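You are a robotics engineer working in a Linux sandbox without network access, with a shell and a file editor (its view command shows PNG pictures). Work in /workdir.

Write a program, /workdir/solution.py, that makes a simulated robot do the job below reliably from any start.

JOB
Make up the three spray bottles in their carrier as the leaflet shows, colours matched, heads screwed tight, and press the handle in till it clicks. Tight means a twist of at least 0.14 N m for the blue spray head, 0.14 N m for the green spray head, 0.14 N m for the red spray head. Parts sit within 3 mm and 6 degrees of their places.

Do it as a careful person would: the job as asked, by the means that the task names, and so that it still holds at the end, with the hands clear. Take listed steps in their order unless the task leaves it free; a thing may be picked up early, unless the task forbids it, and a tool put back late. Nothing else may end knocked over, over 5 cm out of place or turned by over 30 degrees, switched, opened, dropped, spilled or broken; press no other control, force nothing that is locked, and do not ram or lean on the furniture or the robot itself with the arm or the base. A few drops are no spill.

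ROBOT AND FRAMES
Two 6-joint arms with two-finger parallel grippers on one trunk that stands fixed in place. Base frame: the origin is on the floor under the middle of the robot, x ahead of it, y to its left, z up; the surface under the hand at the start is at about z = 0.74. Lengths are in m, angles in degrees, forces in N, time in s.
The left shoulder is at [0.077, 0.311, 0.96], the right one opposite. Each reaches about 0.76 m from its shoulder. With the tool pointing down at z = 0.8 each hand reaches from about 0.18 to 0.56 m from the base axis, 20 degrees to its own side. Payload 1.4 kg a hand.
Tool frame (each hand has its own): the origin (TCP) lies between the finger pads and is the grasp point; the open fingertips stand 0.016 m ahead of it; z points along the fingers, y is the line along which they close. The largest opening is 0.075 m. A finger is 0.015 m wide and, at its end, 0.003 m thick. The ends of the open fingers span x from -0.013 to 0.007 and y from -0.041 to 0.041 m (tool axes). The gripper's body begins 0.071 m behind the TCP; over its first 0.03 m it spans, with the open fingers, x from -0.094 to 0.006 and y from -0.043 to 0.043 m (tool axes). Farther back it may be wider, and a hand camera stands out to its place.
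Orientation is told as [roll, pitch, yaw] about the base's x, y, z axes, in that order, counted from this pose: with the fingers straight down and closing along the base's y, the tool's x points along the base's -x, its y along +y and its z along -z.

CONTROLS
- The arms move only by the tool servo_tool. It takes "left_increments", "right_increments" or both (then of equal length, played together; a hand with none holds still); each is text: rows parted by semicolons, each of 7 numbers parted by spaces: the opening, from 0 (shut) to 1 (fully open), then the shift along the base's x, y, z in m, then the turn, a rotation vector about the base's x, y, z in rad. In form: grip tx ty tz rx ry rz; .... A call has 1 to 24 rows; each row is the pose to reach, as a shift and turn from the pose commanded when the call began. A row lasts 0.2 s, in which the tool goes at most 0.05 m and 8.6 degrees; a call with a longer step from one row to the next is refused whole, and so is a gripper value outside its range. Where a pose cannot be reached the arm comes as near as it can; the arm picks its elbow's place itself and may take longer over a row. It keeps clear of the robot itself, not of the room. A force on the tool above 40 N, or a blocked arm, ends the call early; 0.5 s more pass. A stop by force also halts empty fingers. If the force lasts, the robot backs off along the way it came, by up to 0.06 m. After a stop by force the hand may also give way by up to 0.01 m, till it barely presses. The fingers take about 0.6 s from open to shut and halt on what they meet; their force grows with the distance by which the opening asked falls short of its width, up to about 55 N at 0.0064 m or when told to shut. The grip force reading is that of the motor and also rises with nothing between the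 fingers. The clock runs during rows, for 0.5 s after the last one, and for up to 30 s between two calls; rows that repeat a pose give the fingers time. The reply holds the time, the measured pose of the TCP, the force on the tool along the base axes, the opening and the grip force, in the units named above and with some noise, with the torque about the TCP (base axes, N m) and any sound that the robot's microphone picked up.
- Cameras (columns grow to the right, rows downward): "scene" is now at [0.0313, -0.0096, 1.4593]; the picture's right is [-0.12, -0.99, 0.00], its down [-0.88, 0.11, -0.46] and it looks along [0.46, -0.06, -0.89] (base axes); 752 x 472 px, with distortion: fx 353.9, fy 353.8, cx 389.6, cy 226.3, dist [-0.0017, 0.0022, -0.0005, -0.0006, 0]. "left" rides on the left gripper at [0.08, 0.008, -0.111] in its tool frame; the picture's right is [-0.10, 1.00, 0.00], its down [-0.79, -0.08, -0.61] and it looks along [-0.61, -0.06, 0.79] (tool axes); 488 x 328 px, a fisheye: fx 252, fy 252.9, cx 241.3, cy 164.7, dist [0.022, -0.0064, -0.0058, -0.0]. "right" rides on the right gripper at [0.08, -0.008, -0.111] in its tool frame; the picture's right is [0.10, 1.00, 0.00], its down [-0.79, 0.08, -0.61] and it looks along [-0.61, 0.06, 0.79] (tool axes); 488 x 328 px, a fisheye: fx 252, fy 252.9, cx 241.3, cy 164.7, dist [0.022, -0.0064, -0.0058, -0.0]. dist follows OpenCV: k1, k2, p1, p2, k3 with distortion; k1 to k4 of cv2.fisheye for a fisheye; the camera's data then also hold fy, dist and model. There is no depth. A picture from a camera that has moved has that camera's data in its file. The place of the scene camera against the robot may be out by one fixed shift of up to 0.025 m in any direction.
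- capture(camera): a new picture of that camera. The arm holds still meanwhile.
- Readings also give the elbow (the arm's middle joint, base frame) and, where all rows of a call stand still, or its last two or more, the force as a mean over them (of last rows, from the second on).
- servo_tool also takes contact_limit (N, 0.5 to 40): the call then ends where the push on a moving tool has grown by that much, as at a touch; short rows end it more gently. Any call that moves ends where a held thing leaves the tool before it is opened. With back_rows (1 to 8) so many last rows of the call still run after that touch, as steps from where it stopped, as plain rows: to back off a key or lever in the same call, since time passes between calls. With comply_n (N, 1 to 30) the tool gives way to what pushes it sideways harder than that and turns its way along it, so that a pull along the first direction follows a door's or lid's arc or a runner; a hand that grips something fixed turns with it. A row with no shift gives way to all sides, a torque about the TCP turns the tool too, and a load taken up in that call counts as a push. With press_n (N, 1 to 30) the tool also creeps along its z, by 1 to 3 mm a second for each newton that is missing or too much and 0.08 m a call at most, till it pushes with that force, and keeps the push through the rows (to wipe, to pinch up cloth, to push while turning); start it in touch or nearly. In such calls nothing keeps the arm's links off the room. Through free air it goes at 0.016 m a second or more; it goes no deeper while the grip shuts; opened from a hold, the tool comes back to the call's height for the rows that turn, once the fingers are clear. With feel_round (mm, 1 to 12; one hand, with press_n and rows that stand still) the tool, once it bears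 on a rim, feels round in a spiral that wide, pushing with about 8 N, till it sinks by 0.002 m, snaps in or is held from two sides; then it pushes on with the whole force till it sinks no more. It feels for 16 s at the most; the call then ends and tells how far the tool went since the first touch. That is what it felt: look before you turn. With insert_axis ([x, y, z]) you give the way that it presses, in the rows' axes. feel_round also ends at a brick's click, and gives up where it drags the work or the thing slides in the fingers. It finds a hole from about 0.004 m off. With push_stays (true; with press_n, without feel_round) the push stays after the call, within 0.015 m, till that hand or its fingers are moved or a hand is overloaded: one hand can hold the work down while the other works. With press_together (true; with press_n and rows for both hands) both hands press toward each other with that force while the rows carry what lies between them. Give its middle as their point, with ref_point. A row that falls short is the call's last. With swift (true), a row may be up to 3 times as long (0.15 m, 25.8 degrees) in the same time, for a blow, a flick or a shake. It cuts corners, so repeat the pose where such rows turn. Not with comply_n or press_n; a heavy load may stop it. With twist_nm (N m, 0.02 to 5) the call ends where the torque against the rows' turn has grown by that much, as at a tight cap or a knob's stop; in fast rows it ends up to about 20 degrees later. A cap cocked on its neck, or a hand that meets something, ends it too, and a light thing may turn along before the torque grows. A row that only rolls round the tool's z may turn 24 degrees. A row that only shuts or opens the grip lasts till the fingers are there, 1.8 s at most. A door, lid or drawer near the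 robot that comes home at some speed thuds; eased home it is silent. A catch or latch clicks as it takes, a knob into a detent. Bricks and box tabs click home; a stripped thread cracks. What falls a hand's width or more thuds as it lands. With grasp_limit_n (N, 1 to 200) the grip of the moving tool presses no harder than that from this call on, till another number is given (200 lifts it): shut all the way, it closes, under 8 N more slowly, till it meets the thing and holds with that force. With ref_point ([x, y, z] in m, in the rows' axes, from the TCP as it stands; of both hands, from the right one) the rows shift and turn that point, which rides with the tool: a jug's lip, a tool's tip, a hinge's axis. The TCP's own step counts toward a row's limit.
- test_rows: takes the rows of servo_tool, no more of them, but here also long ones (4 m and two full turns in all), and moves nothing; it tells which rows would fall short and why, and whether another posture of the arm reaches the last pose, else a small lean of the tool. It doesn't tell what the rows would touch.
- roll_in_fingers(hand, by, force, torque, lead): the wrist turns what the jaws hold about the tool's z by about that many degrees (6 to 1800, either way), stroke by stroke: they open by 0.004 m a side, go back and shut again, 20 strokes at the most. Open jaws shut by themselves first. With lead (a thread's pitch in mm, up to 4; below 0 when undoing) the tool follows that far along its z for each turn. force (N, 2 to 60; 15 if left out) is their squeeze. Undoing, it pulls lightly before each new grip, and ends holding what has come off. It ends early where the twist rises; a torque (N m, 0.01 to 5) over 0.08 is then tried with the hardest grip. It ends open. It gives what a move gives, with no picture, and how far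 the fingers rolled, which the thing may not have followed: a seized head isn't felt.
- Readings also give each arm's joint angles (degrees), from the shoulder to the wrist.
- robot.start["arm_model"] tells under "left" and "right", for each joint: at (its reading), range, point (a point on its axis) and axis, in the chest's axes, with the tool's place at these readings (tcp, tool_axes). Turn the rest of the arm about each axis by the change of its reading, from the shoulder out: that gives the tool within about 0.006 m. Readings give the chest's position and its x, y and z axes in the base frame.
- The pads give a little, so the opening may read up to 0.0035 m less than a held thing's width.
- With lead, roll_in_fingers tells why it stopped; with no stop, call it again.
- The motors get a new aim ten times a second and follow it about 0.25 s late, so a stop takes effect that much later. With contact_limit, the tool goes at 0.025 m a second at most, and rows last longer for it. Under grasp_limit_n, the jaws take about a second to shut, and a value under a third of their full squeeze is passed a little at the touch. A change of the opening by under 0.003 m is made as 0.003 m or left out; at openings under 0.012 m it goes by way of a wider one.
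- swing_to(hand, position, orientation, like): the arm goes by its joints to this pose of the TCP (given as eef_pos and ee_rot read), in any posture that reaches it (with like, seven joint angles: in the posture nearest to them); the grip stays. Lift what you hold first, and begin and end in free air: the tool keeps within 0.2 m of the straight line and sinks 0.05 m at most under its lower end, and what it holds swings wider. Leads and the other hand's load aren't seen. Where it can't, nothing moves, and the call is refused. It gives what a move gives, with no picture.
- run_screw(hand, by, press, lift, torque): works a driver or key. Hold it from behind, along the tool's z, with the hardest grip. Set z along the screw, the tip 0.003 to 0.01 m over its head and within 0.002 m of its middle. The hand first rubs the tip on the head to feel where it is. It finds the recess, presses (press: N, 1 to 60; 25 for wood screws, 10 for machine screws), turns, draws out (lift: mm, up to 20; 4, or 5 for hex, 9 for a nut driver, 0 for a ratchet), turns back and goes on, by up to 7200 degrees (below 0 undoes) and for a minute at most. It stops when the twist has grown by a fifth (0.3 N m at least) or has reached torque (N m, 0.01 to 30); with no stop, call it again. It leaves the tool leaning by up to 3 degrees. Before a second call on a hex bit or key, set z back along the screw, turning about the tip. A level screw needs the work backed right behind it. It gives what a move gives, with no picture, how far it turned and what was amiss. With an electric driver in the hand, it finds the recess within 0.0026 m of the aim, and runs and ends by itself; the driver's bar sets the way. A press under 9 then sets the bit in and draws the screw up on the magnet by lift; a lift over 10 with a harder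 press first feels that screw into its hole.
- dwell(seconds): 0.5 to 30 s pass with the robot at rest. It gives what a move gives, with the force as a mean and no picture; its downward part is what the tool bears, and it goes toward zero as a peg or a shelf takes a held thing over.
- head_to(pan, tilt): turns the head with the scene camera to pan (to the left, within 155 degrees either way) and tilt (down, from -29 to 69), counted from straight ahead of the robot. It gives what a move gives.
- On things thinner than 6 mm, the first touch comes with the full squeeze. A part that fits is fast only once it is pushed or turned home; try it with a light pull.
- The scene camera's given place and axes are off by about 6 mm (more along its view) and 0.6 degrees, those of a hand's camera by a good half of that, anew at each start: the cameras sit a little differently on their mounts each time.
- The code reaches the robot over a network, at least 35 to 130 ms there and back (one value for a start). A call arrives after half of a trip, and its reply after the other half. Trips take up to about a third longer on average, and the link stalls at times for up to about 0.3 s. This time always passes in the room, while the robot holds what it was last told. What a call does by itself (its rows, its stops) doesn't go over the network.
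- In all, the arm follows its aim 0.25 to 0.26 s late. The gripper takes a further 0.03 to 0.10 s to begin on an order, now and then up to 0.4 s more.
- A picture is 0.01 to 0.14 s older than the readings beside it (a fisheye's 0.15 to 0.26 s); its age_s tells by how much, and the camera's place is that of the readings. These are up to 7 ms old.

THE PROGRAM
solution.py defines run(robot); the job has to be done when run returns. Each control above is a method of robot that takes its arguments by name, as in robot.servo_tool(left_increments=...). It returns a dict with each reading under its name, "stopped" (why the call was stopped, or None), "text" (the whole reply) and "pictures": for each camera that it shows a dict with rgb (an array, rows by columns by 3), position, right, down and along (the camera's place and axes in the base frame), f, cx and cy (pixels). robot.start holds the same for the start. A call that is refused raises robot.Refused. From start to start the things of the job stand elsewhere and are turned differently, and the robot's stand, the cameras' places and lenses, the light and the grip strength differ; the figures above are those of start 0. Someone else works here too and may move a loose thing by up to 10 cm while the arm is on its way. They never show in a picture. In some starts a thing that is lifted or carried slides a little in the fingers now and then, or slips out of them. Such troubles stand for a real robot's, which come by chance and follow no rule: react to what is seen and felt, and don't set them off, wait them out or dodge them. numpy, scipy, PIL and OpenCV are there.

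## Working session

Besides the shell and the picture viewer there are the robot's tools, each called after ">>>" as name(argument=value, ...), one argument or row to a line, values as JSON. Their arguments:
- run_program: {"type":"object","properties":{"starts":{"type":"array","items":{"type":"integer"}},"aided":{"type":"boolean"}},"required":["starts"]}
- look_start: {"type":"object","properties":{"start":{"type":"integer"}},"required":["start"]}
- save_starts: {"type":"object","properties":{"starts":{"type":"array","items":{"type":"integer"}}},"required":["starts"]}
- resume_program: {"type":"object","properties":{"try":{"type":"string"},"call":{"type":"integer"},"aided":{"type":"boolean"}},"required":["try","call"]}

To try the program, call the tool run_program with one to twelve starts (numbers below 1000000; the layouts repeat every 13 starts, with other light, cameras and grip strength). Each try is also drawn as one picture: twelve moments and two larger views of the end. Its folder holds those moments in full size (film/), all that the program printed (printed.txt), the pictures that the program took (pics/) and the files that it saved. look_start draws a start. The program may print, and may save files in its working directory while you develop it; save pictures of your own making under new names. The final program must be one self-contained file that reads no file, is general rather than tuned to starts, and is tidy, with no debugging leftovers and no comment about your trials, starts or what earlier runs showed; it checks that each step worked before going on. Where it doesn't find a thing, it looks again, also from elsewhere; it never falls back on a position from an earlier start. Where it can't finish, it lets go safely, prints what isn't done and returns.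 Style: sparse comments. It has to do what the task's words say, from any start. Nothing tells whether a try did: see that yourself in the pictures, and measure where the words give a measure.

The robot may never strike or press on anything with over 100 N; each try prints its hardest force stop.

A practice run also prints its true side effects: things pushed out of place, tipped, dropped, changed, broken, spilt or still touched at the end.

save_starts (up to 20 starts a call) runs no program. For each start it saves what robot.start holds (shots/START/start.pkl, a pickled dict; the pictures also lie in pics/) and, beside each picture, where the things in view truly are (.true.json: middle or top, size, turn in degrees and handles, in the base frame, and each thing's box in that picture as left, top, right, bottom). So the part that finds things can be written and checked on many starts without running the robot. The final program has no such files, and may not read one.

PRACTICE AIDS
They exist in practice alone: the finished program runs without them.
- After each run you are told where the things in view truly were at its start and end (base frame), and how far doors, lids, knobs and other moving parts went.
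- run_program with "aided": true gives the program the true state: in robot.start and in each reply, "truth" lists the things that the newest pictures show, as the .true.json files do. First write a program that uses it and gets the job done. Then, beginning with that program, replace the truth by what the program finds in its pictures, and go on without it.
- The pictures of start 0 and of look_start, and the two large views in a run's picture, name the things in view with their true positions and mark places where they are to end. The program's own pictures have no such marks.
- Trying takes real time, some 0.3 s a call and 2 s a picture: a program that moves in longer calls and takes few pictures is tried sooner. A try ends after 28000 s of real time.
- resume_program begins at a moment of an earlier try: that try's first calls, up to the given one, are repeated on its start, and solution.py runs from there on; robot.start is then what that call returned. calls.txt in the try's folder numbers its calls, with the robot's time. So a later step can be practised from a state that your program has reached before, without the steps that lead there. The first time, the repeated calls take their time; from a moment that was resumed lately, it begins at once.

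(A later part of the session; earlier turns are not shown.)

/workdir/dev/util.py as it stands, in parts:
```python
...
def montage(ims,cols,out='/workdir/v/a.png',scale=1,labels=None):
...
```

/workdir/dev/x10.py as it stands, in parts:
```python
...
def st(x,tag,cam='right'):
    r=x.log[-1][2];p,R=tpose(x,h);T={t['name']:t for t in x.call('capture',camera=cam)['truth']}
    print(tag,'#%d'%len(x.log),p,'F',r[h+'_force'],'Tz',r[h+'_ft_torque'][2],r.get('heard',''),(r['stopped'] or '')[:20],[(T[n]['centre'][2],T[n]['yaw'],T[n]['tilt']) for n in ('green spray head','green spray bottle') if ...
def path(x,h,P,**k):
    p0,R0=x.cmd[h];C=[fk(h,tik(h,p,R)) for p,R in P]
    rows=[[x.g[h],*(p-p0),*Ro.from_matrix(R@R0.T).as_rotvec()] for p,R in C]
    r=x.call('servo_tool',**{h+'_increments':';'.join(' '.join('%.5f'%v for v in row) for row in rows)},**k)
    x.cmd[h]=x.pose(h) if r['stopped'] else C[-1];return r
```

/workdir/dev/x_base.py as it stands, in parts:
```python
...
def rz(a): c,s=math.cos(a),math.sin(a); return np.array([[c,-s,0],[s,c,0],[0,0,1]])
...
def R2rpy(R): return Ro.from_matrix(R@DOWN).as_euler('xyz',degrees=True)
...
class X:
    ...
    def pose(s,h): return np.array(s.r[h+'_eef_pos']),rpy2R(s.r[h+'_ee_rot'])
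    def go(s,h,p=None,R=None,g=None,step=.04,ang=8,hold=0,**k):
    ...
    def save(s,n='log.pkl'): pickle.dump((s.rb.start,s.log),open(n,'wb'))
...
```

```bash
cd /workdir; cat dev/util.py dev/x8.py dev/x9.py dev/lm.py dev/ortho.py; ls runs; python -c "
import json;d=json.load(open('shots/0/pics/000_scene.true.json'));print(json.dumps(d)[:6000])"
```

```text
import pickle, numpy as np, cv2, glob, json
from PIL import Image, ImageDraw
def montage(ims,cols,out='/workdir/v/a.png',scale=1,labels=None):
    ims=[Image.open(i) if isinstance(i,str) else Image.fromarray(np.ascontiguousarray(i)) if isinstance(i,np.ndarray) else i for i in ims]
    ims=[i.convert('RGB').resize((int(i.width*scale),int(i.height*scale)),Image.LANCZOS) if scale!=1 else i.convert('RGB') for i in ims]
    w=max(i.width for i in ims);h=max(i.height for i in ims);rows=-(-len(ims)//cols)
    W=Image.new('RGB',(w*cols,h*rows))
    for k,i in enumerate(ims):
        W.paste(i,((k%cols)*w,(k//cols)*h))
        if labels: ImageDraw.Draw(W).text(((k%cols)*w+3,(k//cols)*h+3),str(labels[k]),fill=(255,255,0))
    W.save(out)
def shots(run):
    st,log=pickle.load(open(f'/workdir/runs/{run}/log.pkl','rb'));last=st;out=[]
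    for i,(n,k,r) in enumerate(log):
        if n=='capture': out.append(dict(i=i+1,cam=k['camera'],pic=r['pictures'][k['camera']],r=last,truth=r.get('truth')))
        elif 't' in r: last=r
    return st,out
up=np.array([0,0,1.])
def cen(t):
    c=np.array(t['centre'])
    return c+.009*np.array([math.cos(t['yaw']*D),math.sin(t['yaw']*D),0]) if 'head' in t['name'] else c
def find(x,name,near,cam):
    L=[t for t in x.call('capture',camera=cam)['truth'] if name in t['name']]
    return min(L,key=lambda t:np.linalg.norm(np.array(t['centre'])-near))
def align(x,h,name,p,R,w):
    for i in range(4):
        tl(x,h,p,R,hold=3);e=w-cen(find(x,name,p,h));e[2]=0
        if np.linalg.norm(e)<.0009: break
        p=p+e*.8
    return p
def run(robot):
    x=X(robot);h='left'
    x.call('head_to',pan=0,tilt=55)
    b=np.array([.613,.348,.749]);w=np.array([.3633,.0572,.789])
    R=tool(az(h,b),45);R2=tool(az(h,w),45)
    tj(x,h,b+[-.1,0,.25],R);tl(x,h,b+up*.2,R);tl(x,h,b+up*.119,R,hold=2)
    x.go(h,g=0,hold=4,grasp_limit_n=25)
    tl(x,h,b+[0,0,.2],R);tl(x,h,b+[-.02,0,.27],R);tj(x,h,w+up*.24,R2)
    p=align(x,h,'green spray b',w+up*.13,R2,w)
    tl(x,h,p-up*.06,R2,contact_limit=4,step=.005);show(x,h,'down');x.go(h,g=1,hold=4)
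    tl(x,h,w+up*.17,R2);w=cen(find(x,'green spray b',w,h));w[2]=.887;print(w)
    b=np.array([.346,.241,.749]);R=tool(-75,15);R2=tool(az(h,w),15)
    tj(x,h,b+up*.2,R);tl(x,h,b+up*.017,R,hold=2);x.go(h,g=0,hold=4,grasp_limit_n=15);tl(x,h,b+up*.2,R);tj(x,h,w+up*.05,R2)
    p=align(x,h,'green neck',w+up*.025,R2,w)
    tl(x,h,p-up*.04,R2,contact_limit=4,step=.004);show(x,h,'down');truth(x,'green neck',cam=h);x.go(h,g=.7,hold=3);tl(x,h,w+up*.07,R2)
    b=np.array([.528,.219,.891]);R=tool(az(h,b),50);R2=tool(az(h,w),50)
    tj(x,h,b+up*.05,R,g=.5);tl(x,h,b-up*.008,R,hold=2);x.go(h,g=0,hold=4,grasp_limit_n=15);tl(x,h,b+up*.06,R,step=.015)
    tl(x,h,np.array([.47,.15,1.04]),R);tj(x,h,w+up*.137,R2)
    p=align(x,h,'tube',w+up*.04,R2,w)
    tl(x,h,p-up*.04,R2,step=.004,contact_limit=3);x.go(h,g=.5,hold=3);tl(x,h,w+up*.06,R2);truth(x,'tube','green spray b','green neck',cam=h)
    tj(x,h,np.array([.27,.25,.97]),tool(-55,25),g=1)
    h='right';b=np.array([.379,-.152,.825]);R=tool(0,25)
    tj(x,h,b+up*.1,R,g=.6);tl(x,h,b-up*.013,R,hold=4);x.go(h,g=0,hold=4,grasp_limit_n=30);tl(x,h,b+up*.14,R);R=tool(50,25)
    tj(x,h,w+up*.075,R);p=align(x,h,'green spray h',w+up*.074,R,w)
    tl(x,h,p-up*.05,R,contact_limit=4,step=.003);show(x,h,'down');x.go(h,g=.6,hold=3);tl(x,h,w+up*.1,R);truth(x,'green spray',cam=h)
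    tj(x,h,np.array([.27,-.1,.97]),tool(55,45),g=1)
    h='left';R=tool(50,0);tj(x,h,w+up*.09,R,g=.6);tl(x,h,w+up*.038,R,hold=3);x.go(h,g=0,hold=4,grasp_limit_n=30);show(x,h,'gripped');truth(x,'green spray',cam='right')
    x.save()
h='left';up=np.array([0,0,1.])
def st(x,tag,cam='right'):
    r=x.log[-1][2];p,R=tpose(x,h);T={t['name']:t for t in x.call('capture',camera=cam)['truth']}
    print(tag,'#%d'%len(x.log),p,'%.0f'%R2rpy(R)[2],'F',r[h+'_force'],'Tz',r[h+'_ft_torque'][2],r.get('heard',''),(r['stopped'] or '')[:90],[(T[n]['centre'][2],T[n]['yaw'],T[n]['tilt']) for n in ('green spray head','green spray bottle','bottle carrier') if n in T]);return T
def run(robot):
    x=X(robot)
    p,_=tpose(x,h);p[:2]=[.362,.0565]
    for k in range(5):
        for yaw in (5,-40,-85,-130):
            p[2]=tpose(x,h)[0][2];x.cmd[h]=(np.r_[x.cmd[h][0][:2],x.pose(h)[0][2]],x.cmd[h][1])
            r=tl(x,h,p,tool(yaw,0),ang=5,hold=1,press_n=3,twist_nm=.2);st(x,yaw)
            if r['stopped']: x.save();return
        x.cmd[h]=x.pose(h)
        x.go(h,g=.6,hold=2);p[2]=.926;tl(x,h,p+up*.035,tool(-130,0));tl(x,h,p+up*.035,tool(-40,0));tl(x,h,p+up*.035,tool(50,0));tl(x,h,p,tool(50,0),hold=2);x.go(h,g=0,hold=3)
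    x.save()
import sys;sys.path.insert(0,'/workdir/dev')
from sfm import *
from scipy.optimize import least_squares
from scipy.ndimage import map_coordinates
def circ(c,r,n=48,ax=None):
    a=np.arange(n)*2*np.pi/n;return np.asarray(c)+r*np.c_[np.cos(a),np.sin(a),0*a]
def chroma(rgb,k):
    I=rgb.astype(np.float32);return I[...,k]-np.delete(I,k,2).max(2)
def edge(F,uv,nv,w,sign):
    s=np.arange(-w,w+.01,.5);pts=uv[:,None]+nv[:,None]*s[:,None]
    v=map_coordinates(F,[pts[...,1],pts[...,0]],order=1,cval=np.nan);g=np.nan_to_num(-sign*(v[:,2:]-v[:,:-2]),nan=-99)
    k=np.clip(g.argmax(1),2,g.shape[1]-3);i=np.arange(len(k));G=np.maximum(np.stack([g[i,k+d] for d in (-2,-1,0,1,2)],1)-.3*g[i,k][:,None],0)
    return s[1:-1][k]+(G@np.arange(-2,3))/(G.sum(1)+1e-9)*.5,g[i,k]*np.isfinite(v).all(1)
def rings(T,geo):
    c=np.array(T['bottle carrier']['centre']);y=T['bottle carrier']['yaw']*D;out=[]
    for k,a in ((0,-30),(1,-150),(2,90)):
        out.append((k,c+[geo[0]*np.cos(y+a*D),geo[0]*np.sin(y+a*D),.02],geo[1]))
    for k,n in enumerate(('red','green','blue')):
        t=T[n+' neck ring']
    return out
if __name__=='__main__':
  for run in sys.argv[1:]:
    S,X=pickle.load(open(f'/workdir/dev/sfm_{run}.pkl','rb'));S=[s for s in S if s['n']>25]
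    T={t['name']:t for s in S for t in s['truth']}
    A=np.array([s['P'] for s in S]);B=np.array([s['p'] for s in S]);R0=Ro.align_vectors(B-B.mean(0),A-A.mean(0))[0]
    x=np.r_[R0.as_rotvec(),B.mean(0)-R0.apply(A.mean(0)),1,.056,.036,0,0,0,0]
    def cams(x): R=Ro.from_rotvec(x[:3]).as_matrix();return [(x[6]*R@s['P']+x[3:6],R@s['Rs']) for s in S]
    c=np.array(T['bottle carrier']['centre']);y=T['bottle carrier']['yaw']*D
    def model(x):
        M=[(k,c+[x[7]*np.cos(y+x[9]+a*D),x[7]*np.sin(y+x[9]+a*D),.02+x[12]],x[8]) for k,a in ((0,-30),(1,-150),(2,90))]
        for k,n in enumerate(('red','green','blue')):
            t=T.get(n+' neck ring')
            if t and t['tilt']==0: M.append((k,np.array(t['centre']),0))
        return M
    F=[[cv2.GaussianBlur(chroma(s['pic']['rgb'],k),(0,0),.6) for k in range(3)] for s in S]
    for w in (10,10,8,6,4,3,3,2):
        O=[]
        for i,(s,(p,R)) in enumerate(zip(S,cams(x))):
            for m,(k,cc,r) in enumerate(model(x)):
                if r:
                    uv=proj(s['pic'],(circ(cc,r)-p)@R);t=np.roll(uv,1,0)-np.roll(uv,-1,0);nv=np.c_[t[:,1],-t[:,0]];nv/=np.linalg.norm(nv,axis=1)[:,None];nv*=np.sign((nv*(uv-uv.mean(0))).sum(1))[:,None]
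                    d,g=edge(F[i][k],uv,nv,w,1);ok_=g>9
                    if ok_.sum()>20: O.append((i,m,ok_,(uv+nv*d[:,None])[ok_],nv[ok_]))
                elif w<5:
                    u=proj(s['pic'],(cc-p)@R)[0];rad=int(.03/np.linalg.norm(cc-p)*s['pic']['f']);a,b=u.round().astype(int)
                    if min(a,b)<rad or a+rad>=F[i][k].shape[1] or b+rad>=F[i][k].shape[0] or ((cc-p)@R)[2]<0: continue
                    W=(F[i][k][b-rad:b+rad+1,a-rad:a+rad+1]-20)>0
                    if W.sum()<rad*rad*.5 or W[0].any() or W[-1].any() or W[:,0].any() or W[:,-1].any(): continue
                    yy,xx=np.nonzero(W);mo=cv2.moments(cv2.convexHull(np.c_[xx,yy].astype(np.int32)))
                    O.append((i,m,None,np.array([mo['m10'],mo['m01']])/mo['m00']+[a-rad,b-rad],None))
        def res(x):
            C=cams(x);M=model(x);r=[x[9:10]*100,x[10:12],x[12:]*1e5]
            if w>4: r.append([(x[6]-1)*1e4])
            for i,m,ok_,uv,nv in O:
                p,R=C[i]
                if nv is None: r.append((proj(S[i]['pic'],(M[m][1]-p)@R)[0]-uv)*2)
                else: r.append(((proj(S[i]['pic'],(circ(M[m][1],M[m][2])[ok_]-p)@R)-uv)*nv).sum(1))
            return np.concatenate(r)
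        o=least_squares(res,x,loss='cauchy',f_scale=w/6,max_nfev=6,x_scale='jac');x=o.x
    print(run,x,np.median(abs(o.fun)),len(O),sum(e[2] is None for e in O))
    for s,(p,R) in zip(S,cams(x)): s['Pt']=p;s['Rt']=R
    pickle.dump(S,open(f'/workdir/dev/cal_{run}.pkl','wb'))
import sys;sys.path.insert(0,'/workdir/dev')
from sfm import *
def ortho(pic,cam,o,u,v,ur,vr,ppm=5,grid=10):
    p,R=cam;a=np.arange(ur[0],ur[1],1/ppm);b=np.arange(vr[1],vr[0],-1/ppm)
    A,B=np.meshgrid(a,b);X=np.asarray(o)+A[...,None]*1e-3*np.asarray(u)+B[...,None]*1e-3*np.asarray(v)
    uv=proj(pic,(X.reshape(-1,3)-p)@R).reshape(A.shape+(2,)).astype(np.float32)
    im=cv2.remap(pic['rgb'],uv[...,0],uv[...,1],cv2.INTER_CUBIC);im=(255*(im/255.)**.75).astype(np.uint8);ov=im.copy()
    for g in range(-300,1200,grid):
        if ur[0]<=g<ur[1]: x=int((g-ur[0])*ppm);cv2.line(ov,(x,0),(x,9999),(255,255,0),1)
        if vr[0]<g<=vr[1]: y=int((vr[1]-g)*ppm);cv2.line(ov,(0,y),(9999,y),(255,255,0),1)
    im=cv2.addWeighted(im,.7,ov,.3,0)
    for g in range(-300,1200,grid):
        if ur[0]<=g<ur[1] and g%(2*grid)==0: cv2.putText(im,str(g),(int((g-ur[0])*ppm),12),0,.4,(255,0,255),1)
        if vr[0]<g<=vr[1]: cv2.putText(im,str(g),(0,int((vr[1]-g)*ppm)),0,.4,(255,0,255),1)
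    return im
def facing(s,o,ur,vr,**k):
    cam=tcam(s['cam'],s['r'],s['pic']);d=np.asarray(o)-cam[0];u=np.cross(d,[0,0,1]);u/=np.linalg.norm(u)
    return ortho(s['pic'],cam,o,u,[0,0,1],ur,vr,**k)
002_start2
003_start2
004_start1
004_start15
004_start2
004_start3
005_start2
006_start2
007_start2
008_start2
009_start2
010_start2
011_start2
012_start2
013_start2
014_start2
{"time_s": 0.0, "things": [{"name": "bottle carrier", "centre": [0.358, -0.072, 0.769], "size": [0.194, 0.194, 0.04], "yaw": -1.0, "tilt": 0, "foot_top_z": [0.749, 0.789], "box": [364, 189, 456, 276]}, {"name": "blue spray bottle", "centre": [0.436, 0.234, 0.815], "size": [0.052, 0.052, 0.133], "yaw": 29.0, "tilt": 0, "foot_top_z": [0.749, 0.882], "box": [243, 181, 281, 229]}, {"name": "blue neck ring", "centre": [0.386, 0.336, 0.752], "size": [0.04, 0.04, 0.011], "yaw": -22.0, "tilt": 22, "foot_top_z": [0.738, 0.767], "box": [213, 234, 231, 253]}, {"name": "dip tube", "centre": [0.522, 0.25, 0.823], "size": [0.024, 0.024, 0.137], "yaw": -90.0, "tilt": 0, "foot_top_z": [0.754, 0.891], "box": [239, 147, 260, 178]}, {"name": "green spray bottle", "centre": [0.462, 0.326, 0.815], "size": [0.052, 0.052, 0.133], "yaw": 34.0, "tilt": 0, "foot_top_z": [0.749, 0.882], "box": [196, 175, 241, 223]}, {"name": "green neck ring", "centre": [0.623, 0.241, 0.754], "size": [0.04, 0.04, 0.011], "yaw": 153.0, "tilt": 0, "foot_top_z": [0.749, 0.76], "box": [260, 145, 276, 161]}, {"name": "dip tube", "centre": [0.522, 0.19, 0.822], "size": [0.024, 0.024, 0.137], "yaw": -90.0, "tilt": 0, "foot_top_z": [0.754, 0.891], "box": [269, 144, 286, 176]}, {"name": "red spray bottle", "centre": [0.437, 0.11, 0.815], "size": [0.052, 0.052, 0.133], "yaw": -91.0, "tilt": 0, "foot_top_z": [0.749, 0.882], "box": [305, 173, 337, 222]}, {"name":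 "red neck ring", "centre": [0.322, 0.192, 0.754], "size": [0.04, 0.04, 0.011], "yaw": -90.0, "tilt": 0, "foot_top_z": [0.749, 0.76], "box": [278, 253, 298, 272]}, {"name": "dip tube", "centre": [0.522, 0.13, 0.822], "size": [0.024, 0.024, 0.137], "yaw": -90.0, "tilt": 0, "foot_top_z": [0.754, 0.891], "box": [297, 142, 313, 173]}, {"name": "blue spray head", "centre": [0.333, -0.5, 0.754], "size": [0.084, 0.034, 0.068], "yaw": 170.0, "tilt": 98, "foot_top_z": [0.731, 0.778], "box": [582, 204, 621, 240]}, {"name": "green spray head", "centre": [0.517, 0.005, 0.763], "size": [0.084, 0.034, 0.068], "yaw": 120.0, "tilt": 98, "foot_top_z": [0.74, 0.787], "box": [345, 159, 385, 192]}, {"name": "red spray head", "centre": [0.434, -0.447, 0.763], "size": [0.084, 0.034, 0.068], "yaw": -98.0, "tilt": 94, "foot_top_z": [0.735, 0.791], "box": [547, 168, 583, 200]}, {"name": "carrying handle", "centre": [0.517, -0.28, 0.864], "size": [0.084, 0.022, 0.221], "yaw": -90.0, "tilt": 0, "foot_top_z": [0.754, 0.975], "box": [490, 91, 533, 131]}, {"name": "brown carton right bottom flap", "centre": [0.334, 0.62, 0.744], "handles": [[0.304, 0.644, 0.744]], "moves": "turns", "axis": [0.0, 1.0, -0.03], "pivot": [0.372, 0.62, 0.744], "now": -0.0, "shut_open": [90.0, 0.0], "box": [112, 263, 121, 297]}, {"name": "drying rack", "centre": [0.372, -0.315, 0.759], "size": [0.22, 0.07, 0.02], "yaw": -90.0, "tilt": 0, "foot_top_z": [0.749, 0.769], "box": [463, 197, 567, 236]}]}
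```

View /workdir/start0/pics/000_scene.png

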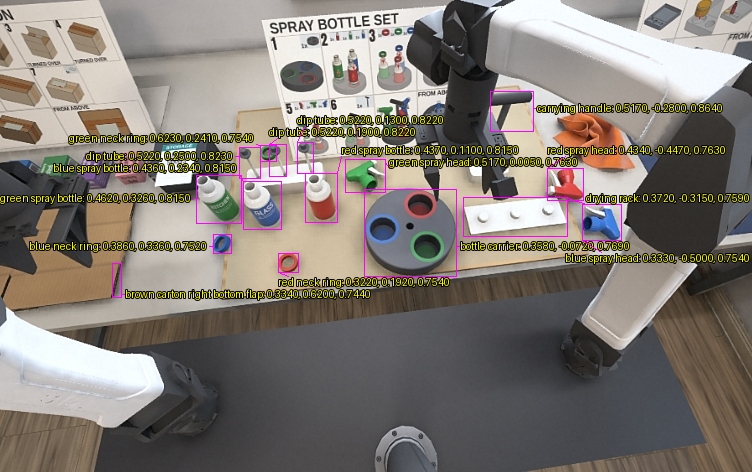

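```bash
cd /workdir; ls shots/1/pics; ls v | head -80; python -c "
import sys;sys.path.insert(0,'dev')
from util import *
montage([f'shots/{i}/pics/000_scene.png' for i in range(1,7)],2,'v/a.png',labels=list(range(1,7)))
montage([f'shots/{i}/pics/000_scene.png' for i in range(7,13)],2,'v/b.png',labels=list(range(7,13)))
"
```

```text
000_left.json
000_left.png
000_left.true.json
000_right.json
000_right.png
000_right.true.json
000_scene.json
000_scene.png
000_scene.true.json
a.png
b.png
m0.png
m1.png
m2.png
```

View /workdir/v/a.png

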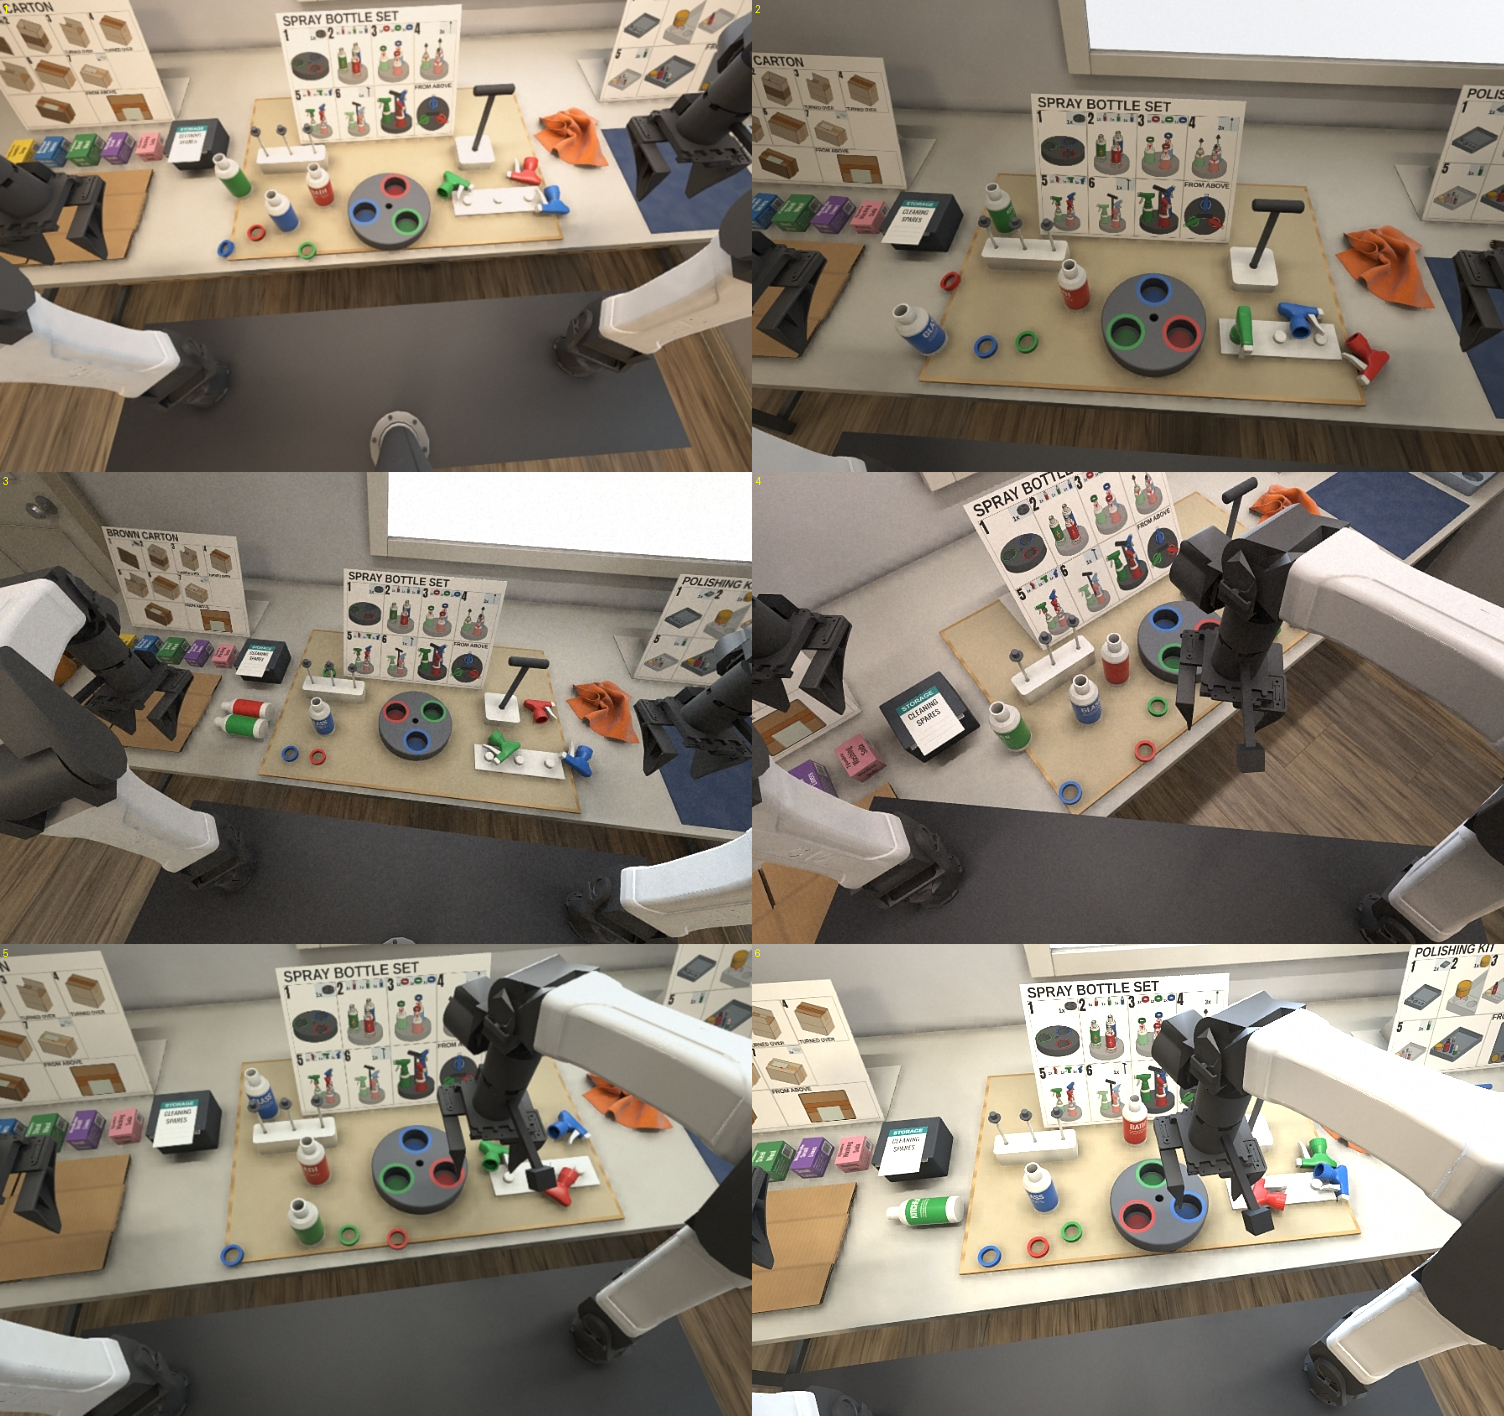

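View /workdir/v/b.png

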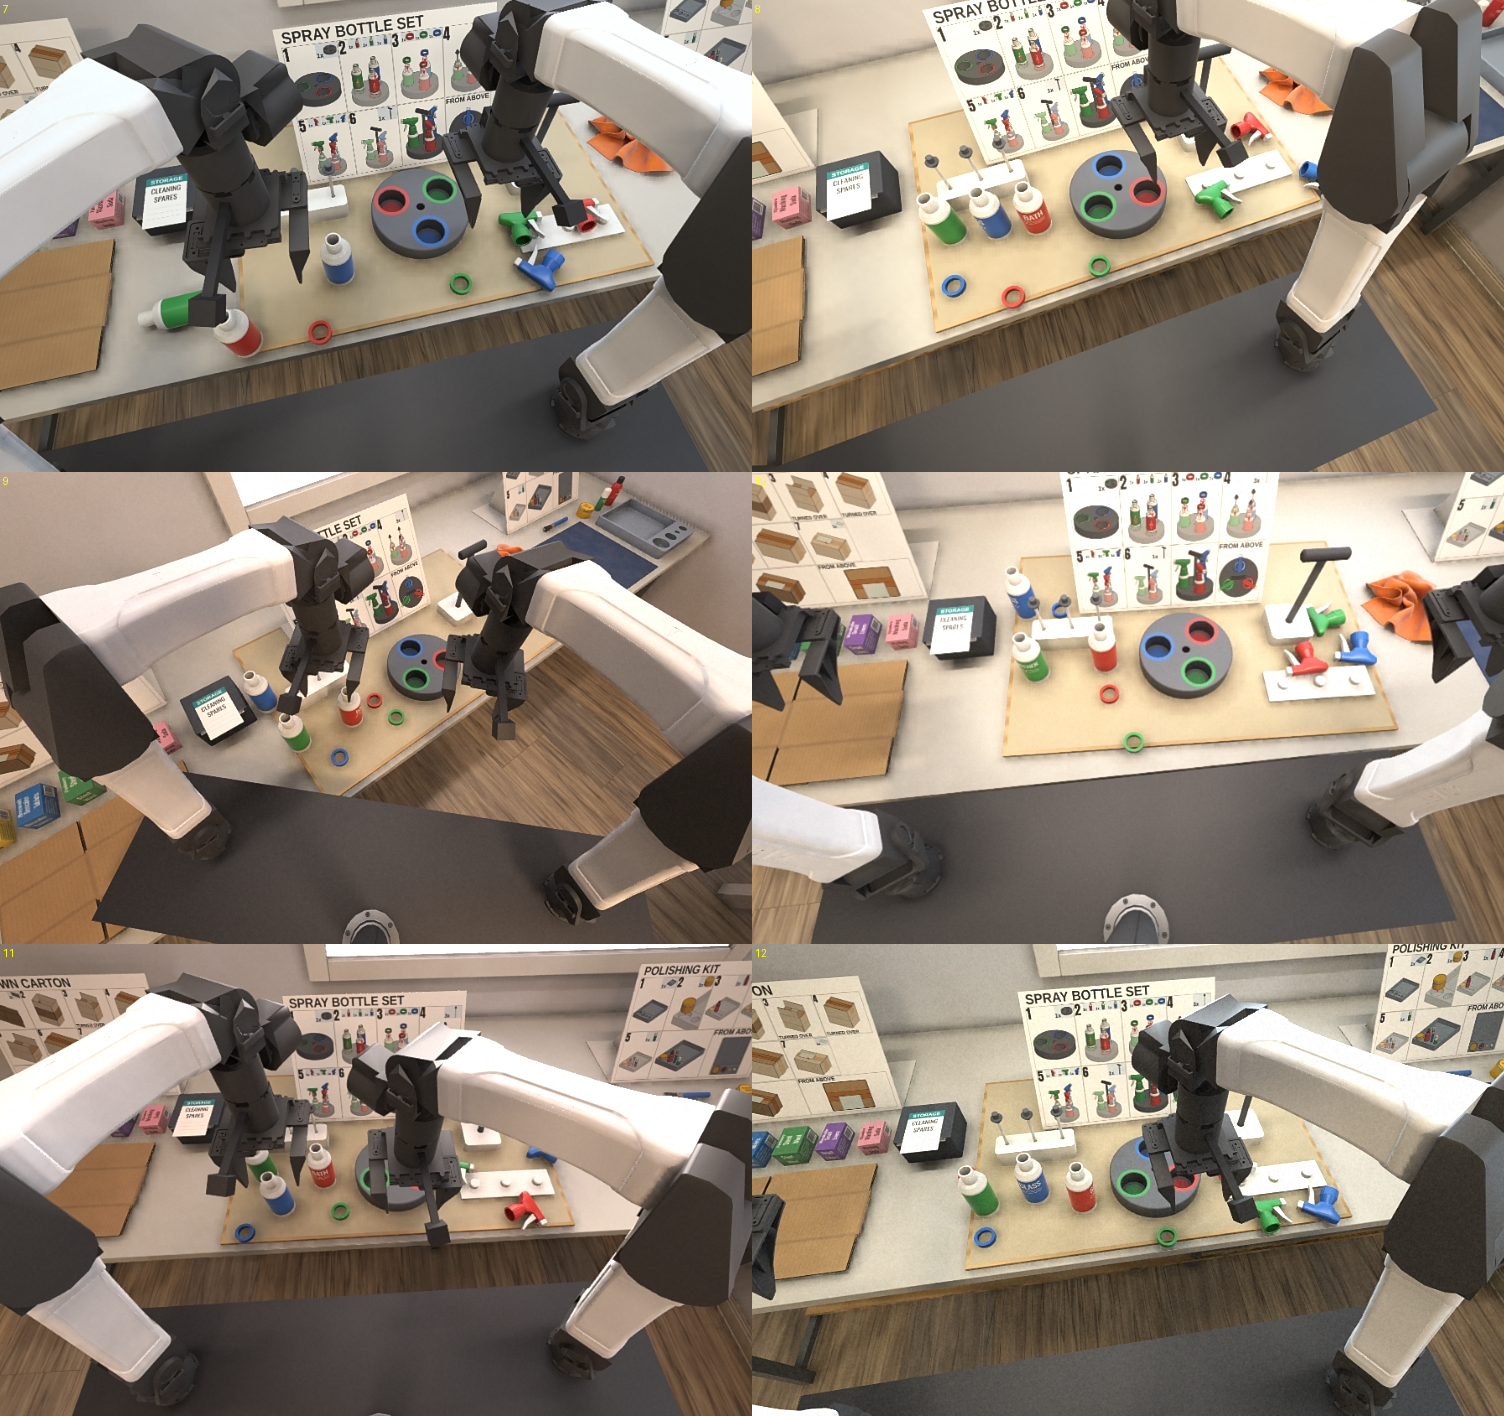

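```bash
cd /workdir; cat runs/013_start2/printed.txt | cut -c1-220; tail -5 runs/013_start2/calls.txt | cut -c1-200; ls runs/013_start2; cat runs/014_start2/printed.txt | cut -c1-220
```

```text
5 #2 [0.3602 0.0574 0.9244] 6 F [-0.8, 1.5, 2.0] Tz 0.01   [(0.911, 5.0, 1), (0.821, 55.0, 1), (0.769, -88.0, 0)]
-40 #4 [0.3619 0.0582 0.9239] -39 F [0.7, -0.6, 5.6] Tz -0.01   [(0.91, -41.0, 1), (0.821, 54.0, 1), (0.769, -88.0, 0)]
-85 #6 [0.3621 0.0578 0.9239] -84 F [0.7, -1.1, 4.1] Tz 0.03   [(0.91, -86.0, 0), (0.82, 45.0, 0), (0.769, -88.0, 0)]
-130 #8 [0.3636 0.0577 0.9234] -129 F [1.0, -1.9, 2.6] Tz -0.01   [(0.909, -131.0, 0), (0.821, 43.0, 0), (0.769, -88.0, 0)]
5 #16 [0.3571 0.0562 0.9227] 5 F [-1.4, 1.1, 2.9] Tz 0.0   [(0.909, -175.0, 0), (0.82, 41.0, 0), (0.769, -88.0, 0)]
-40 #18 [0.358  0.0578 0.9228] -40 F [-1.8, 2.6, 2.3] Tz 0.02   [(0.909, 140.0, 1), (0.821, 38.0, 1), (0.769, -88.0, 0)]
-85 #20 [0.3608 0.0592 0.9227] -85 F [1.8, -0.6, 4.0] Tz 0.01   [(0.908, 95.0, 1), (0.821, 35.0, 1), (0.769, -88.0, 0)]
-130 #22 [0.3633 0.0577 0.9224] -130 F [1.9, -0.5, 2.9] Tz 0.05   [(0.908, 50.0, 1), (0.821, 34.0, 1), (0.769, -88.0, 0)]
5 #30 [0.3557 0.0566 0.9206] 5 F [2.3, -0.9, 6.6] Tz 0.02   [(0.907, 6.0, 1), (0.821, 25.0, 1), (0.769, -88.0, 0)]
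-40 #32 [0.3575 0.0582 0.9198] -40 F [-1.5, 1.6, 3.6] Tz 0.06   [(0.907, -39.0, 0), (0.821, 23.0, 0), (0.769, -88.0, 0)]
-85 #34 [0.3613 0.0571 0.9203] -85 F [2.2, -0.5, 4.6] Tz 0.02   [(0.907, -84.0, 2), (0.821, 19.0, 1), (0.769, -88.0, 0)]
-130 #36 [0.3628 0.0552 0.9202] -130 F [0.9, -1.3, 3.7] Tz 0.02   [(0.907, -129.0, 2), (0.821, 17.0, 2), (0.769, -88.0, 0)]
5 #44 [0.3564 0.058  0.9219] 6 F [-0.7, 1.7, 2.6] Tz 0.03   [(0.906, -173.0, 1), (0.821, -2.0, 1), (0.769, -88.0, 0)]
-40 #46 [0.3578 0.0601 0.9216] -39 F [-1.0, 1.2, 3.4] Tz 0.11   [(0.905, 142.0, 0), (0.821, -43.0, 0), (0.769, -88.0, 0)]
-85 #48 [0.3613 0.059  0.922 ] -85 F [-0.1, 1.8, 0.2] Tz 0.02   [(0.906, 97.0, 1), (0.821, -89.0, 1), (0.769, -88.0, 0)]
-130 #50 [0.3628 0.0564 0.9224] -130 F [0.5, -0.3, 3.4] Tz 0.04   [(0.906, 52.0, 2), (0.821, -133.0, 2), (0.769, -88.0, 0)]
5 #58 [0.3557 0.0584 0.9235] 5 F [-1.0, 0.7, 4.4] Tz 0.05   [(0.906, 8.0, 1), (0.821, -176.0, 1), (0.769, -88.0, 0)]
-40 #60 [0.3588 0.0592 0.9233] -40 F [-0.4, 2.1, 2.3] Tz 0.03   [(0.905, -37.0, 0), (0.821, 140.0, 0), (0.769, -88.0, 0)]
-85 #62 [0.3612 0.058  0.9239] -85 F [0.5, 1.1, 3.7] Tz 0.06   [(0.906, -82.0, 1), (0.821, 95.0, 1), (0.769, -88.0, 0)]
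-130 #64 [0.3618 0.0553 0.9245] -130 F [0.5, 0.0, 2.6] Tz 0.04   [(0.906, -127.0, 2), (0.821, 49.0, 2), (0.769, -88.0, 0)]
140 211.0 s servo_tool
141 214.0 s servo_tool
142 217.0 s servo_tool
143 218.2 s servo_tool
144 220.3 s servo_tool
calls.txt
film
film.png
log.pkl
pics
printed.txt
solution.py
280 #6 [0.3629 0.0244 0.9334] F [1.4, 0.5, 0.0] Tz -0.02   [(0.911, 48.0, 0), (0.821, 59.0, 0)] [0.394, 0.008] -88.0
220 #8 [0.3301 0.0354 0.933 ] F [1.3, -1.4, 2.1] Tz 0.0   [(0.911, 9.0, 4), (0.822, 57.0, 4)] [0.394, 0.008] -88.0
160 #10 [0.3215 0.0758 0.9321] F [0.0, -1.1, -0.7] Tz 0.02   [(0.911, -34.0, 4), (0.822, 54.0, 4)] [0.394, 0.008] -88.0
100 #12 [0.3493 0.1022 0.9308] F [-1.9, -0.5, -0.1] Tz 0.0   [(0.911, -88.0, 5), (0.822, 50.0, 5)] [0.394, 0.008] -88.0
40 #14 [0.3852 0.0921 0.9303] F [-1.7, 2.3, -0.4] Tz -0.02   [(0.91, -140.0, 4), (0.822, 46.0, 4)] [0.394, 0.008] -88.0
-20 #16 [0.3937 0.0543 0.9304] F [-1.5, 1.1, -0.2] Tz -0.02   [(0.91, 168.0, 5), (0.822, 47.0, 5)] [0.394, 0.008] -88.0
-80 #18 [0.387  0.042  0.9308] F [0.6, 0.5, 0.1] Tz -0.01  stopped in row 4 (le [(0.909, 143.0, 5), (0.822, 47.0, 5)] [0.393, 0.008] -88.0
```

```bash
cd /workdir; cat > dev/x12.py <<'E'
def run(robot):
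    x=X(robot);st(x,'start')
    p,R=x.cmd[h];yaw=50
    for F in (3,6,10,15,20,25,30):
        for k in range(3):
            p0,R0=x.cmd[h];x.cmd[h]=(np.r_[p0[:2],x.pose(h)[0][2]],R0)
            r=x.go(h,None,rz(-8*D)@R0,ang=3,hold=3,press_n=F,insert_axis=[0,0,-1],push_stays=True);st(x,'F=%d yaw %.1f'%(F,R2rpy(x.pose(h)[1])[2]))
            if r['stopped']: print(r['text'])
    print(r['text'])
    x.save()
E
cat dev/x_base.py dev/x10.py dev/x12.py > solution.py
```

```text
(no output)
```

>>> resume_program(
  try="runs/013_start2",
  call=130,
  aided=true,
)

```text
start 2: the program crashed; ended at 194 s after 0 calls; force stops 0; side effects: spray head green is still touched; picture: runs/015_start2/film.png
truly, at the start (base frame, m): bottle carrier middle [0.394, 0.008, 0.769], turned -88.0 degrees; blue spray bottle middle [0.336, 0.415, 0.815], turned 97.0 degrees; blue neck ring middle [0.333, 0.314, 0.754], turned -27.0 degrees; dip tube middle [0.527, 0.339, 0.823], turned -90.0 degrees; green spray bottle middle [0.613, 0.348, 0.815], turned 100.0 degrees; green neck ring middle [0.346, 0.241, 0.754], turned 35.0 degrees; dip tube middle [0.528, 0.279, 0.822], turned -90.0 degrees; red spray bottle middle [0.439, 0.161, 0.815], turned -44.0 degrees; red neck ring middle [0.466, 0.429, 0.752], turned -109.0 degrees; dip tube middle [0.528, 0.219, 0.822], turned -90.0 degrees; blue spray head middle [0.416, -0.274, 0.768], turned 86.0 degrees; green spray head middle [0.37, -0.152, 0.791], turned 0.0 degrees; red spray head middle [0.353, -0.373, 0.761], turned -45.0 degrees; carrying handle middle [0.526, -0.191, 0.864], turned -90.0 degrees; drying rack middle [0.381, -0.227, 0.759], turned -90.0 degrees; brown carton right bottom flap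 middle [0.334, 0.72, 0.744], turned to -0.0 degrees (shut 90.0, open 0.0)
truly, at the end (base frame, m): bottle carrier middle [0.394, 0.008, 0.769], turned -88.0 degrees; blue spray bottle middle [0.336, 0.415, 0.815], turned 97.0 degrees; blue neck ring middle [0.333, 0.314, 0.754], turned -27.0 degrees; green spray bottle middle [0.362, 0.059, 0.821], turned -133.0 degrees; green neck ring middle [0.359, 0.06, 0.865], turned -119.0 degrees; dip tube middle [0.528, 0.279, 0.822], turned -90.0 degrees; red spray bottle middle [0.439, 0.161, 0.815], turned -44.0 degrees; red neck ring middle [0.466, 0.429, 0.752], turned -109.0 degrees; blue spray head middle [0.416, -0.274, 0.768], turned 86.0 degrees; green spray head middle [0.352, 0.052, 0.906], turned 52.0 degrees; carrying handle middle [0.526, -0.191, 0.864], turned -90.0 degrees; beige work board middle [0.529, 0.029, 0.744], turned -90.0 degrees; drying rack middle [0.381, -0.227, 0.759], turned -90.0 degrees; tube stand middle [0.528, 0.279, 0.771], turned -90.0 degrees; handle stand middle [0.526, -0.191, 0.764], turned -90.0 degrees; spray bottle leaflet middle [0.693, 0.06, 0.882], turned -90.0 degrees
truly, parts that move: brown carton right bottom flap turns from 90 (shut) to 0 (open) degrees: -0 at the start, -0 to -0 on the way, -0 at the end
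Traceback (most recent call last):
  File "solution.py", line 135, in run
    x=X(robot);st(x,'start')
               ~~^^^^^^^^^^^
  File "solution.py", line 127, in st
    r=x.log[-1][2];p,R=tpose(x,h);T={t['name']:t for t in x.call('capture',camera=cam)['truth']}
      ~~~~~^^^^
IndexError: list index out of range
```

```bash
cd /workdir; sed -i "s/x=X(robot);st(x,'start')/x=X(robot);x.call('dwell',seconds=.5);st(x,'start')/" dev/x12.py; cat dev/x_base.py dev/x10.py dev/x12.py > solution.py
```

```text
(no output)
```

>>> resume_program(
  try="runs/013_start2",
  call=130,
  aided=true,
)

```text
start 2: the program ran to its end; ended at 233 s after 44 calls; force stops 0; side effects: spray head green is still touched; picture: runs/016_start2/film.png
truly, at the start (base frame, m): bottle carrier middle [0.394, 0.008, 0.769], turned -88.0 degrees; blue spray bottle middle [0.336, 0.415, 0.815], turned 97.0 degrees; blue neck ring middle [0.333, 0.314, 0.754], turned -27.0 degrees; dip tube middle [0.527, 0.339, 0.823], turned -90.0 degrees; green spray bottle middle [0.613, 0.348, 0.815], turned 100.0 degrees; green neck ring middle [0.346, 0.241, 0.754], turned 35.0 degrees; dip tube middle [0.528, 0.279, 0.822], turned -90.0 degrees; red spray bottle middle [0.439, 0.161, 0.815], turned -44.0 degrees; red neck ring middle [0.466, 0.429, 0.752], turned -109.0 degrees; dip tube middle [0.528, 0.219, 0.822], turned -90.0 degrees; blue spray head middle [0.416, -0.274, 0.768], turned 86.0 degrees; green spray head middle [0.37, -0.152, 0.791], turned 0.0 degrees; red spray head middle [0.353, -0.373, 0.761], turned -45.0 degrees; carrying handle middle [0.526, -0.191, 0.864], turned -90.0 degrees; drying rack middle [0.381, -0.227, 0.759], turned -90.0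 degrees; brown carton right bottom flap middle [0.334, 0.72, 0.744], turned to -0.0 degrees (shut 90.0, open 0.0)
truly, at the end (base frame, m): bottle carrier middle [0.394, 0.008, 0.769], turned -88.0 degrees; blue spray bottle middle [0.336, 0.415, 0.815], turned 97.0 degrees; blue neck ring middle [0.333, 0.314, 0.754], turned -27.0 degrees; green spray bottle middle [0.363, 0.059, 0.82], turned 83.0 degrees; green neck ring middle [0.363, 0.059, 0.864], turned 96.0 degrees; red spray bottle middle [0.439, 0.161, 0.815], turned -44.0 degrees; red neck ring middle [0.466, 0.429, 0.752], turned -109.0 degrees; blue spray head middle [0.416, -0.274, 0.768], turned 86.0 degrees; green spray head middle [0.366, 0.07, 0.905], turned -107.0 degrees; carrying handle middle [0.526, -0.191, 0.864], turned -90.0 degrees; beige work board middle [0.529, 0.029, 0.744], turned -90.0 degrees; drying rack middle [0.381, -0.227, 0.759], turned -90.0 degrees; tube stand middle [0.528, 0.279, 0.771], turned -90.0 degrees; spray bottle leaflet middle [0.693, 0.06, 0.882], turned -90.0 degrees; handle stand middle [0.526, -0.191, 0.764], turned -90.0 degrees
truly, parts that move: brown carton right bottom flap turns from 90 (shut) to 0 (open) degrees: -0 at the start, -0 to -0 on the way, -0 at the end
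.82, 167.0, 0)] [0.394, 0.008] -88.0
F=15 yaw -27.2 #22 [0.3575 0.0592 0.9211] F [0.2, 0.2, 14.6] Tz 0.12   [(0.905, -25.0, 0), (0.82, 164.0, 0)] [0.394, 0.008] -88.0
F=15 yaw -35.1 #24 [0.358 0.059 0.921] F [1.2, -0.3, 16.4] Tz 0.11   [(0.905, -32.0, 0), (0.82, 158.0, 0)] [0.394, 0.008] -88.0
F=15 yaw -43.3 #26 [0.3586 0.0593 0.921 ] F [-0.6, -0.1, 14.7] Tz 0.11   [(0.905, -41.0, 0), (0.82, 149.0, 0)] [0.394, 0.008] -88.0
F=20 yaw -51.1 #28 [0.3588 0.0595 0.9201] F [0.1, 0.7, 18.5] Tz 0.11   [(0.905, -48.0, 0), (0.82, 142.0, 0)] [0.394, 0.008] -88.0
F=20 yaw -58.9 #30 [0.3591 0.0597 0.9197] F [1.2, -0.5, 19.7] Tz 0.18   [(0.905, -55.0, 0), (0.82, 135.0, 0)] [0.394, 0.008] -88.0
F=20 yaw -67.0 #32 [0.3598 0.0606 0.9199] F [0.3, -1.0, 18.7] Tz 0.23   [(0.905, -63.0, 0), (0.82, 127.0, 0)] [0.394, 0.008] -88.0
F=25 yaw -74.7 #34 [0.3594 0.0618 0.9177] F [0.7, -0.5, 24.5] Tz 0.21   [(0.905, -70.0, 0), (0.82, 120.0, 0)] [0.394, 0.008] -88.0
F=25 yaw -82.7 #36 [0.3597 0.0622 0.9172] F [0.0, -1.8, 24.7] Tz 0.21   [(0.905, -78.0, 0), (0.82, 112.0, 0)] [0.394, 0.008] -88.0
F=25 yaw -90.7 #38 [0.361  0.0621 0.9174] F [-0.1, -0.8, 23.5] Tz 0.27   [(0.905, -86.0, 0), (0.82, 104.0, 0)] [0.394, 0.008] -88.0
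F=30 yaw -98.0 #40 [0.3616 0.0634 0.9139] F [0.5, -3.1, 28.4] Tz 0.37   [(0.905, -92.0, 1), (0.82, 98.0, 0)] [0.394, 0.008] -88.0
F=30 yaw -106.2 #42 [0.3629 0.0631 0.9095] F [-0.8, -2.2, 29.0] Tz 0.32   [(0.905, -99.0, 0), (0.82, 91.0, 0)] [0.394, 0.008] -88.0
F=30 yaw -114.1 #44 [0.3643 0.0641 0.9071] F [-0.4, -1.4, 30.4] Tz 0.32   [(0.905, -107.0, 0), (0.82, 83.0, 0)] [0.394, 0.008] -88.0
t: 233.0
left_eef_pos: [0.3611, 0.06, 0.9118]
left_ee_rot: [-1.6, 0.5, -114.1]
left_force: [-0.4, -1.4, 30.4]
left_mean force: [-0.42, -2.14, 28.84]
left_still pressing with: 30
left_ft_torque: [-0.2, 0.02, 0.32]
left_opening: 0.0246
left_grip_force: 29.0
left_joint angles: [44.7, 30.9, 0.0, 80.9, 69.9, 89.9, -69.4]
left_elbow: [0.17, 0.191, 1.1871]
right_eef_pos: [0.276, -0.1022, 0.9666]
right_ee_rot: [-2.1, -43.8, 57.9]
right_force: [-0.6, -0.1, 0.1]
right_mean force: [0.0, -0.04, 0.23]
right_ft_torque: [0.02, -0.01, -0.01]
right_opening: 0.0747
right_grip_force: 0.0
right_joint angles: [38.1, -24.4, 0.0, 134.7, 27.1, 78.5, -14.5]
right_elbow: [-0.0101, -0.355, 1.1999]
left joints allow a turn about the tool's z of: [40.0, -200.0]
chest position: [-0.0002, -0.0001, 0.9599]
chest axes: [[1.0, 0.0, 0.0004], [0.0, 1.0, 0.0001], [-0.0004, -0.0001, 1.0]]
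head pan, tilt: [0.0, 55.0]
```

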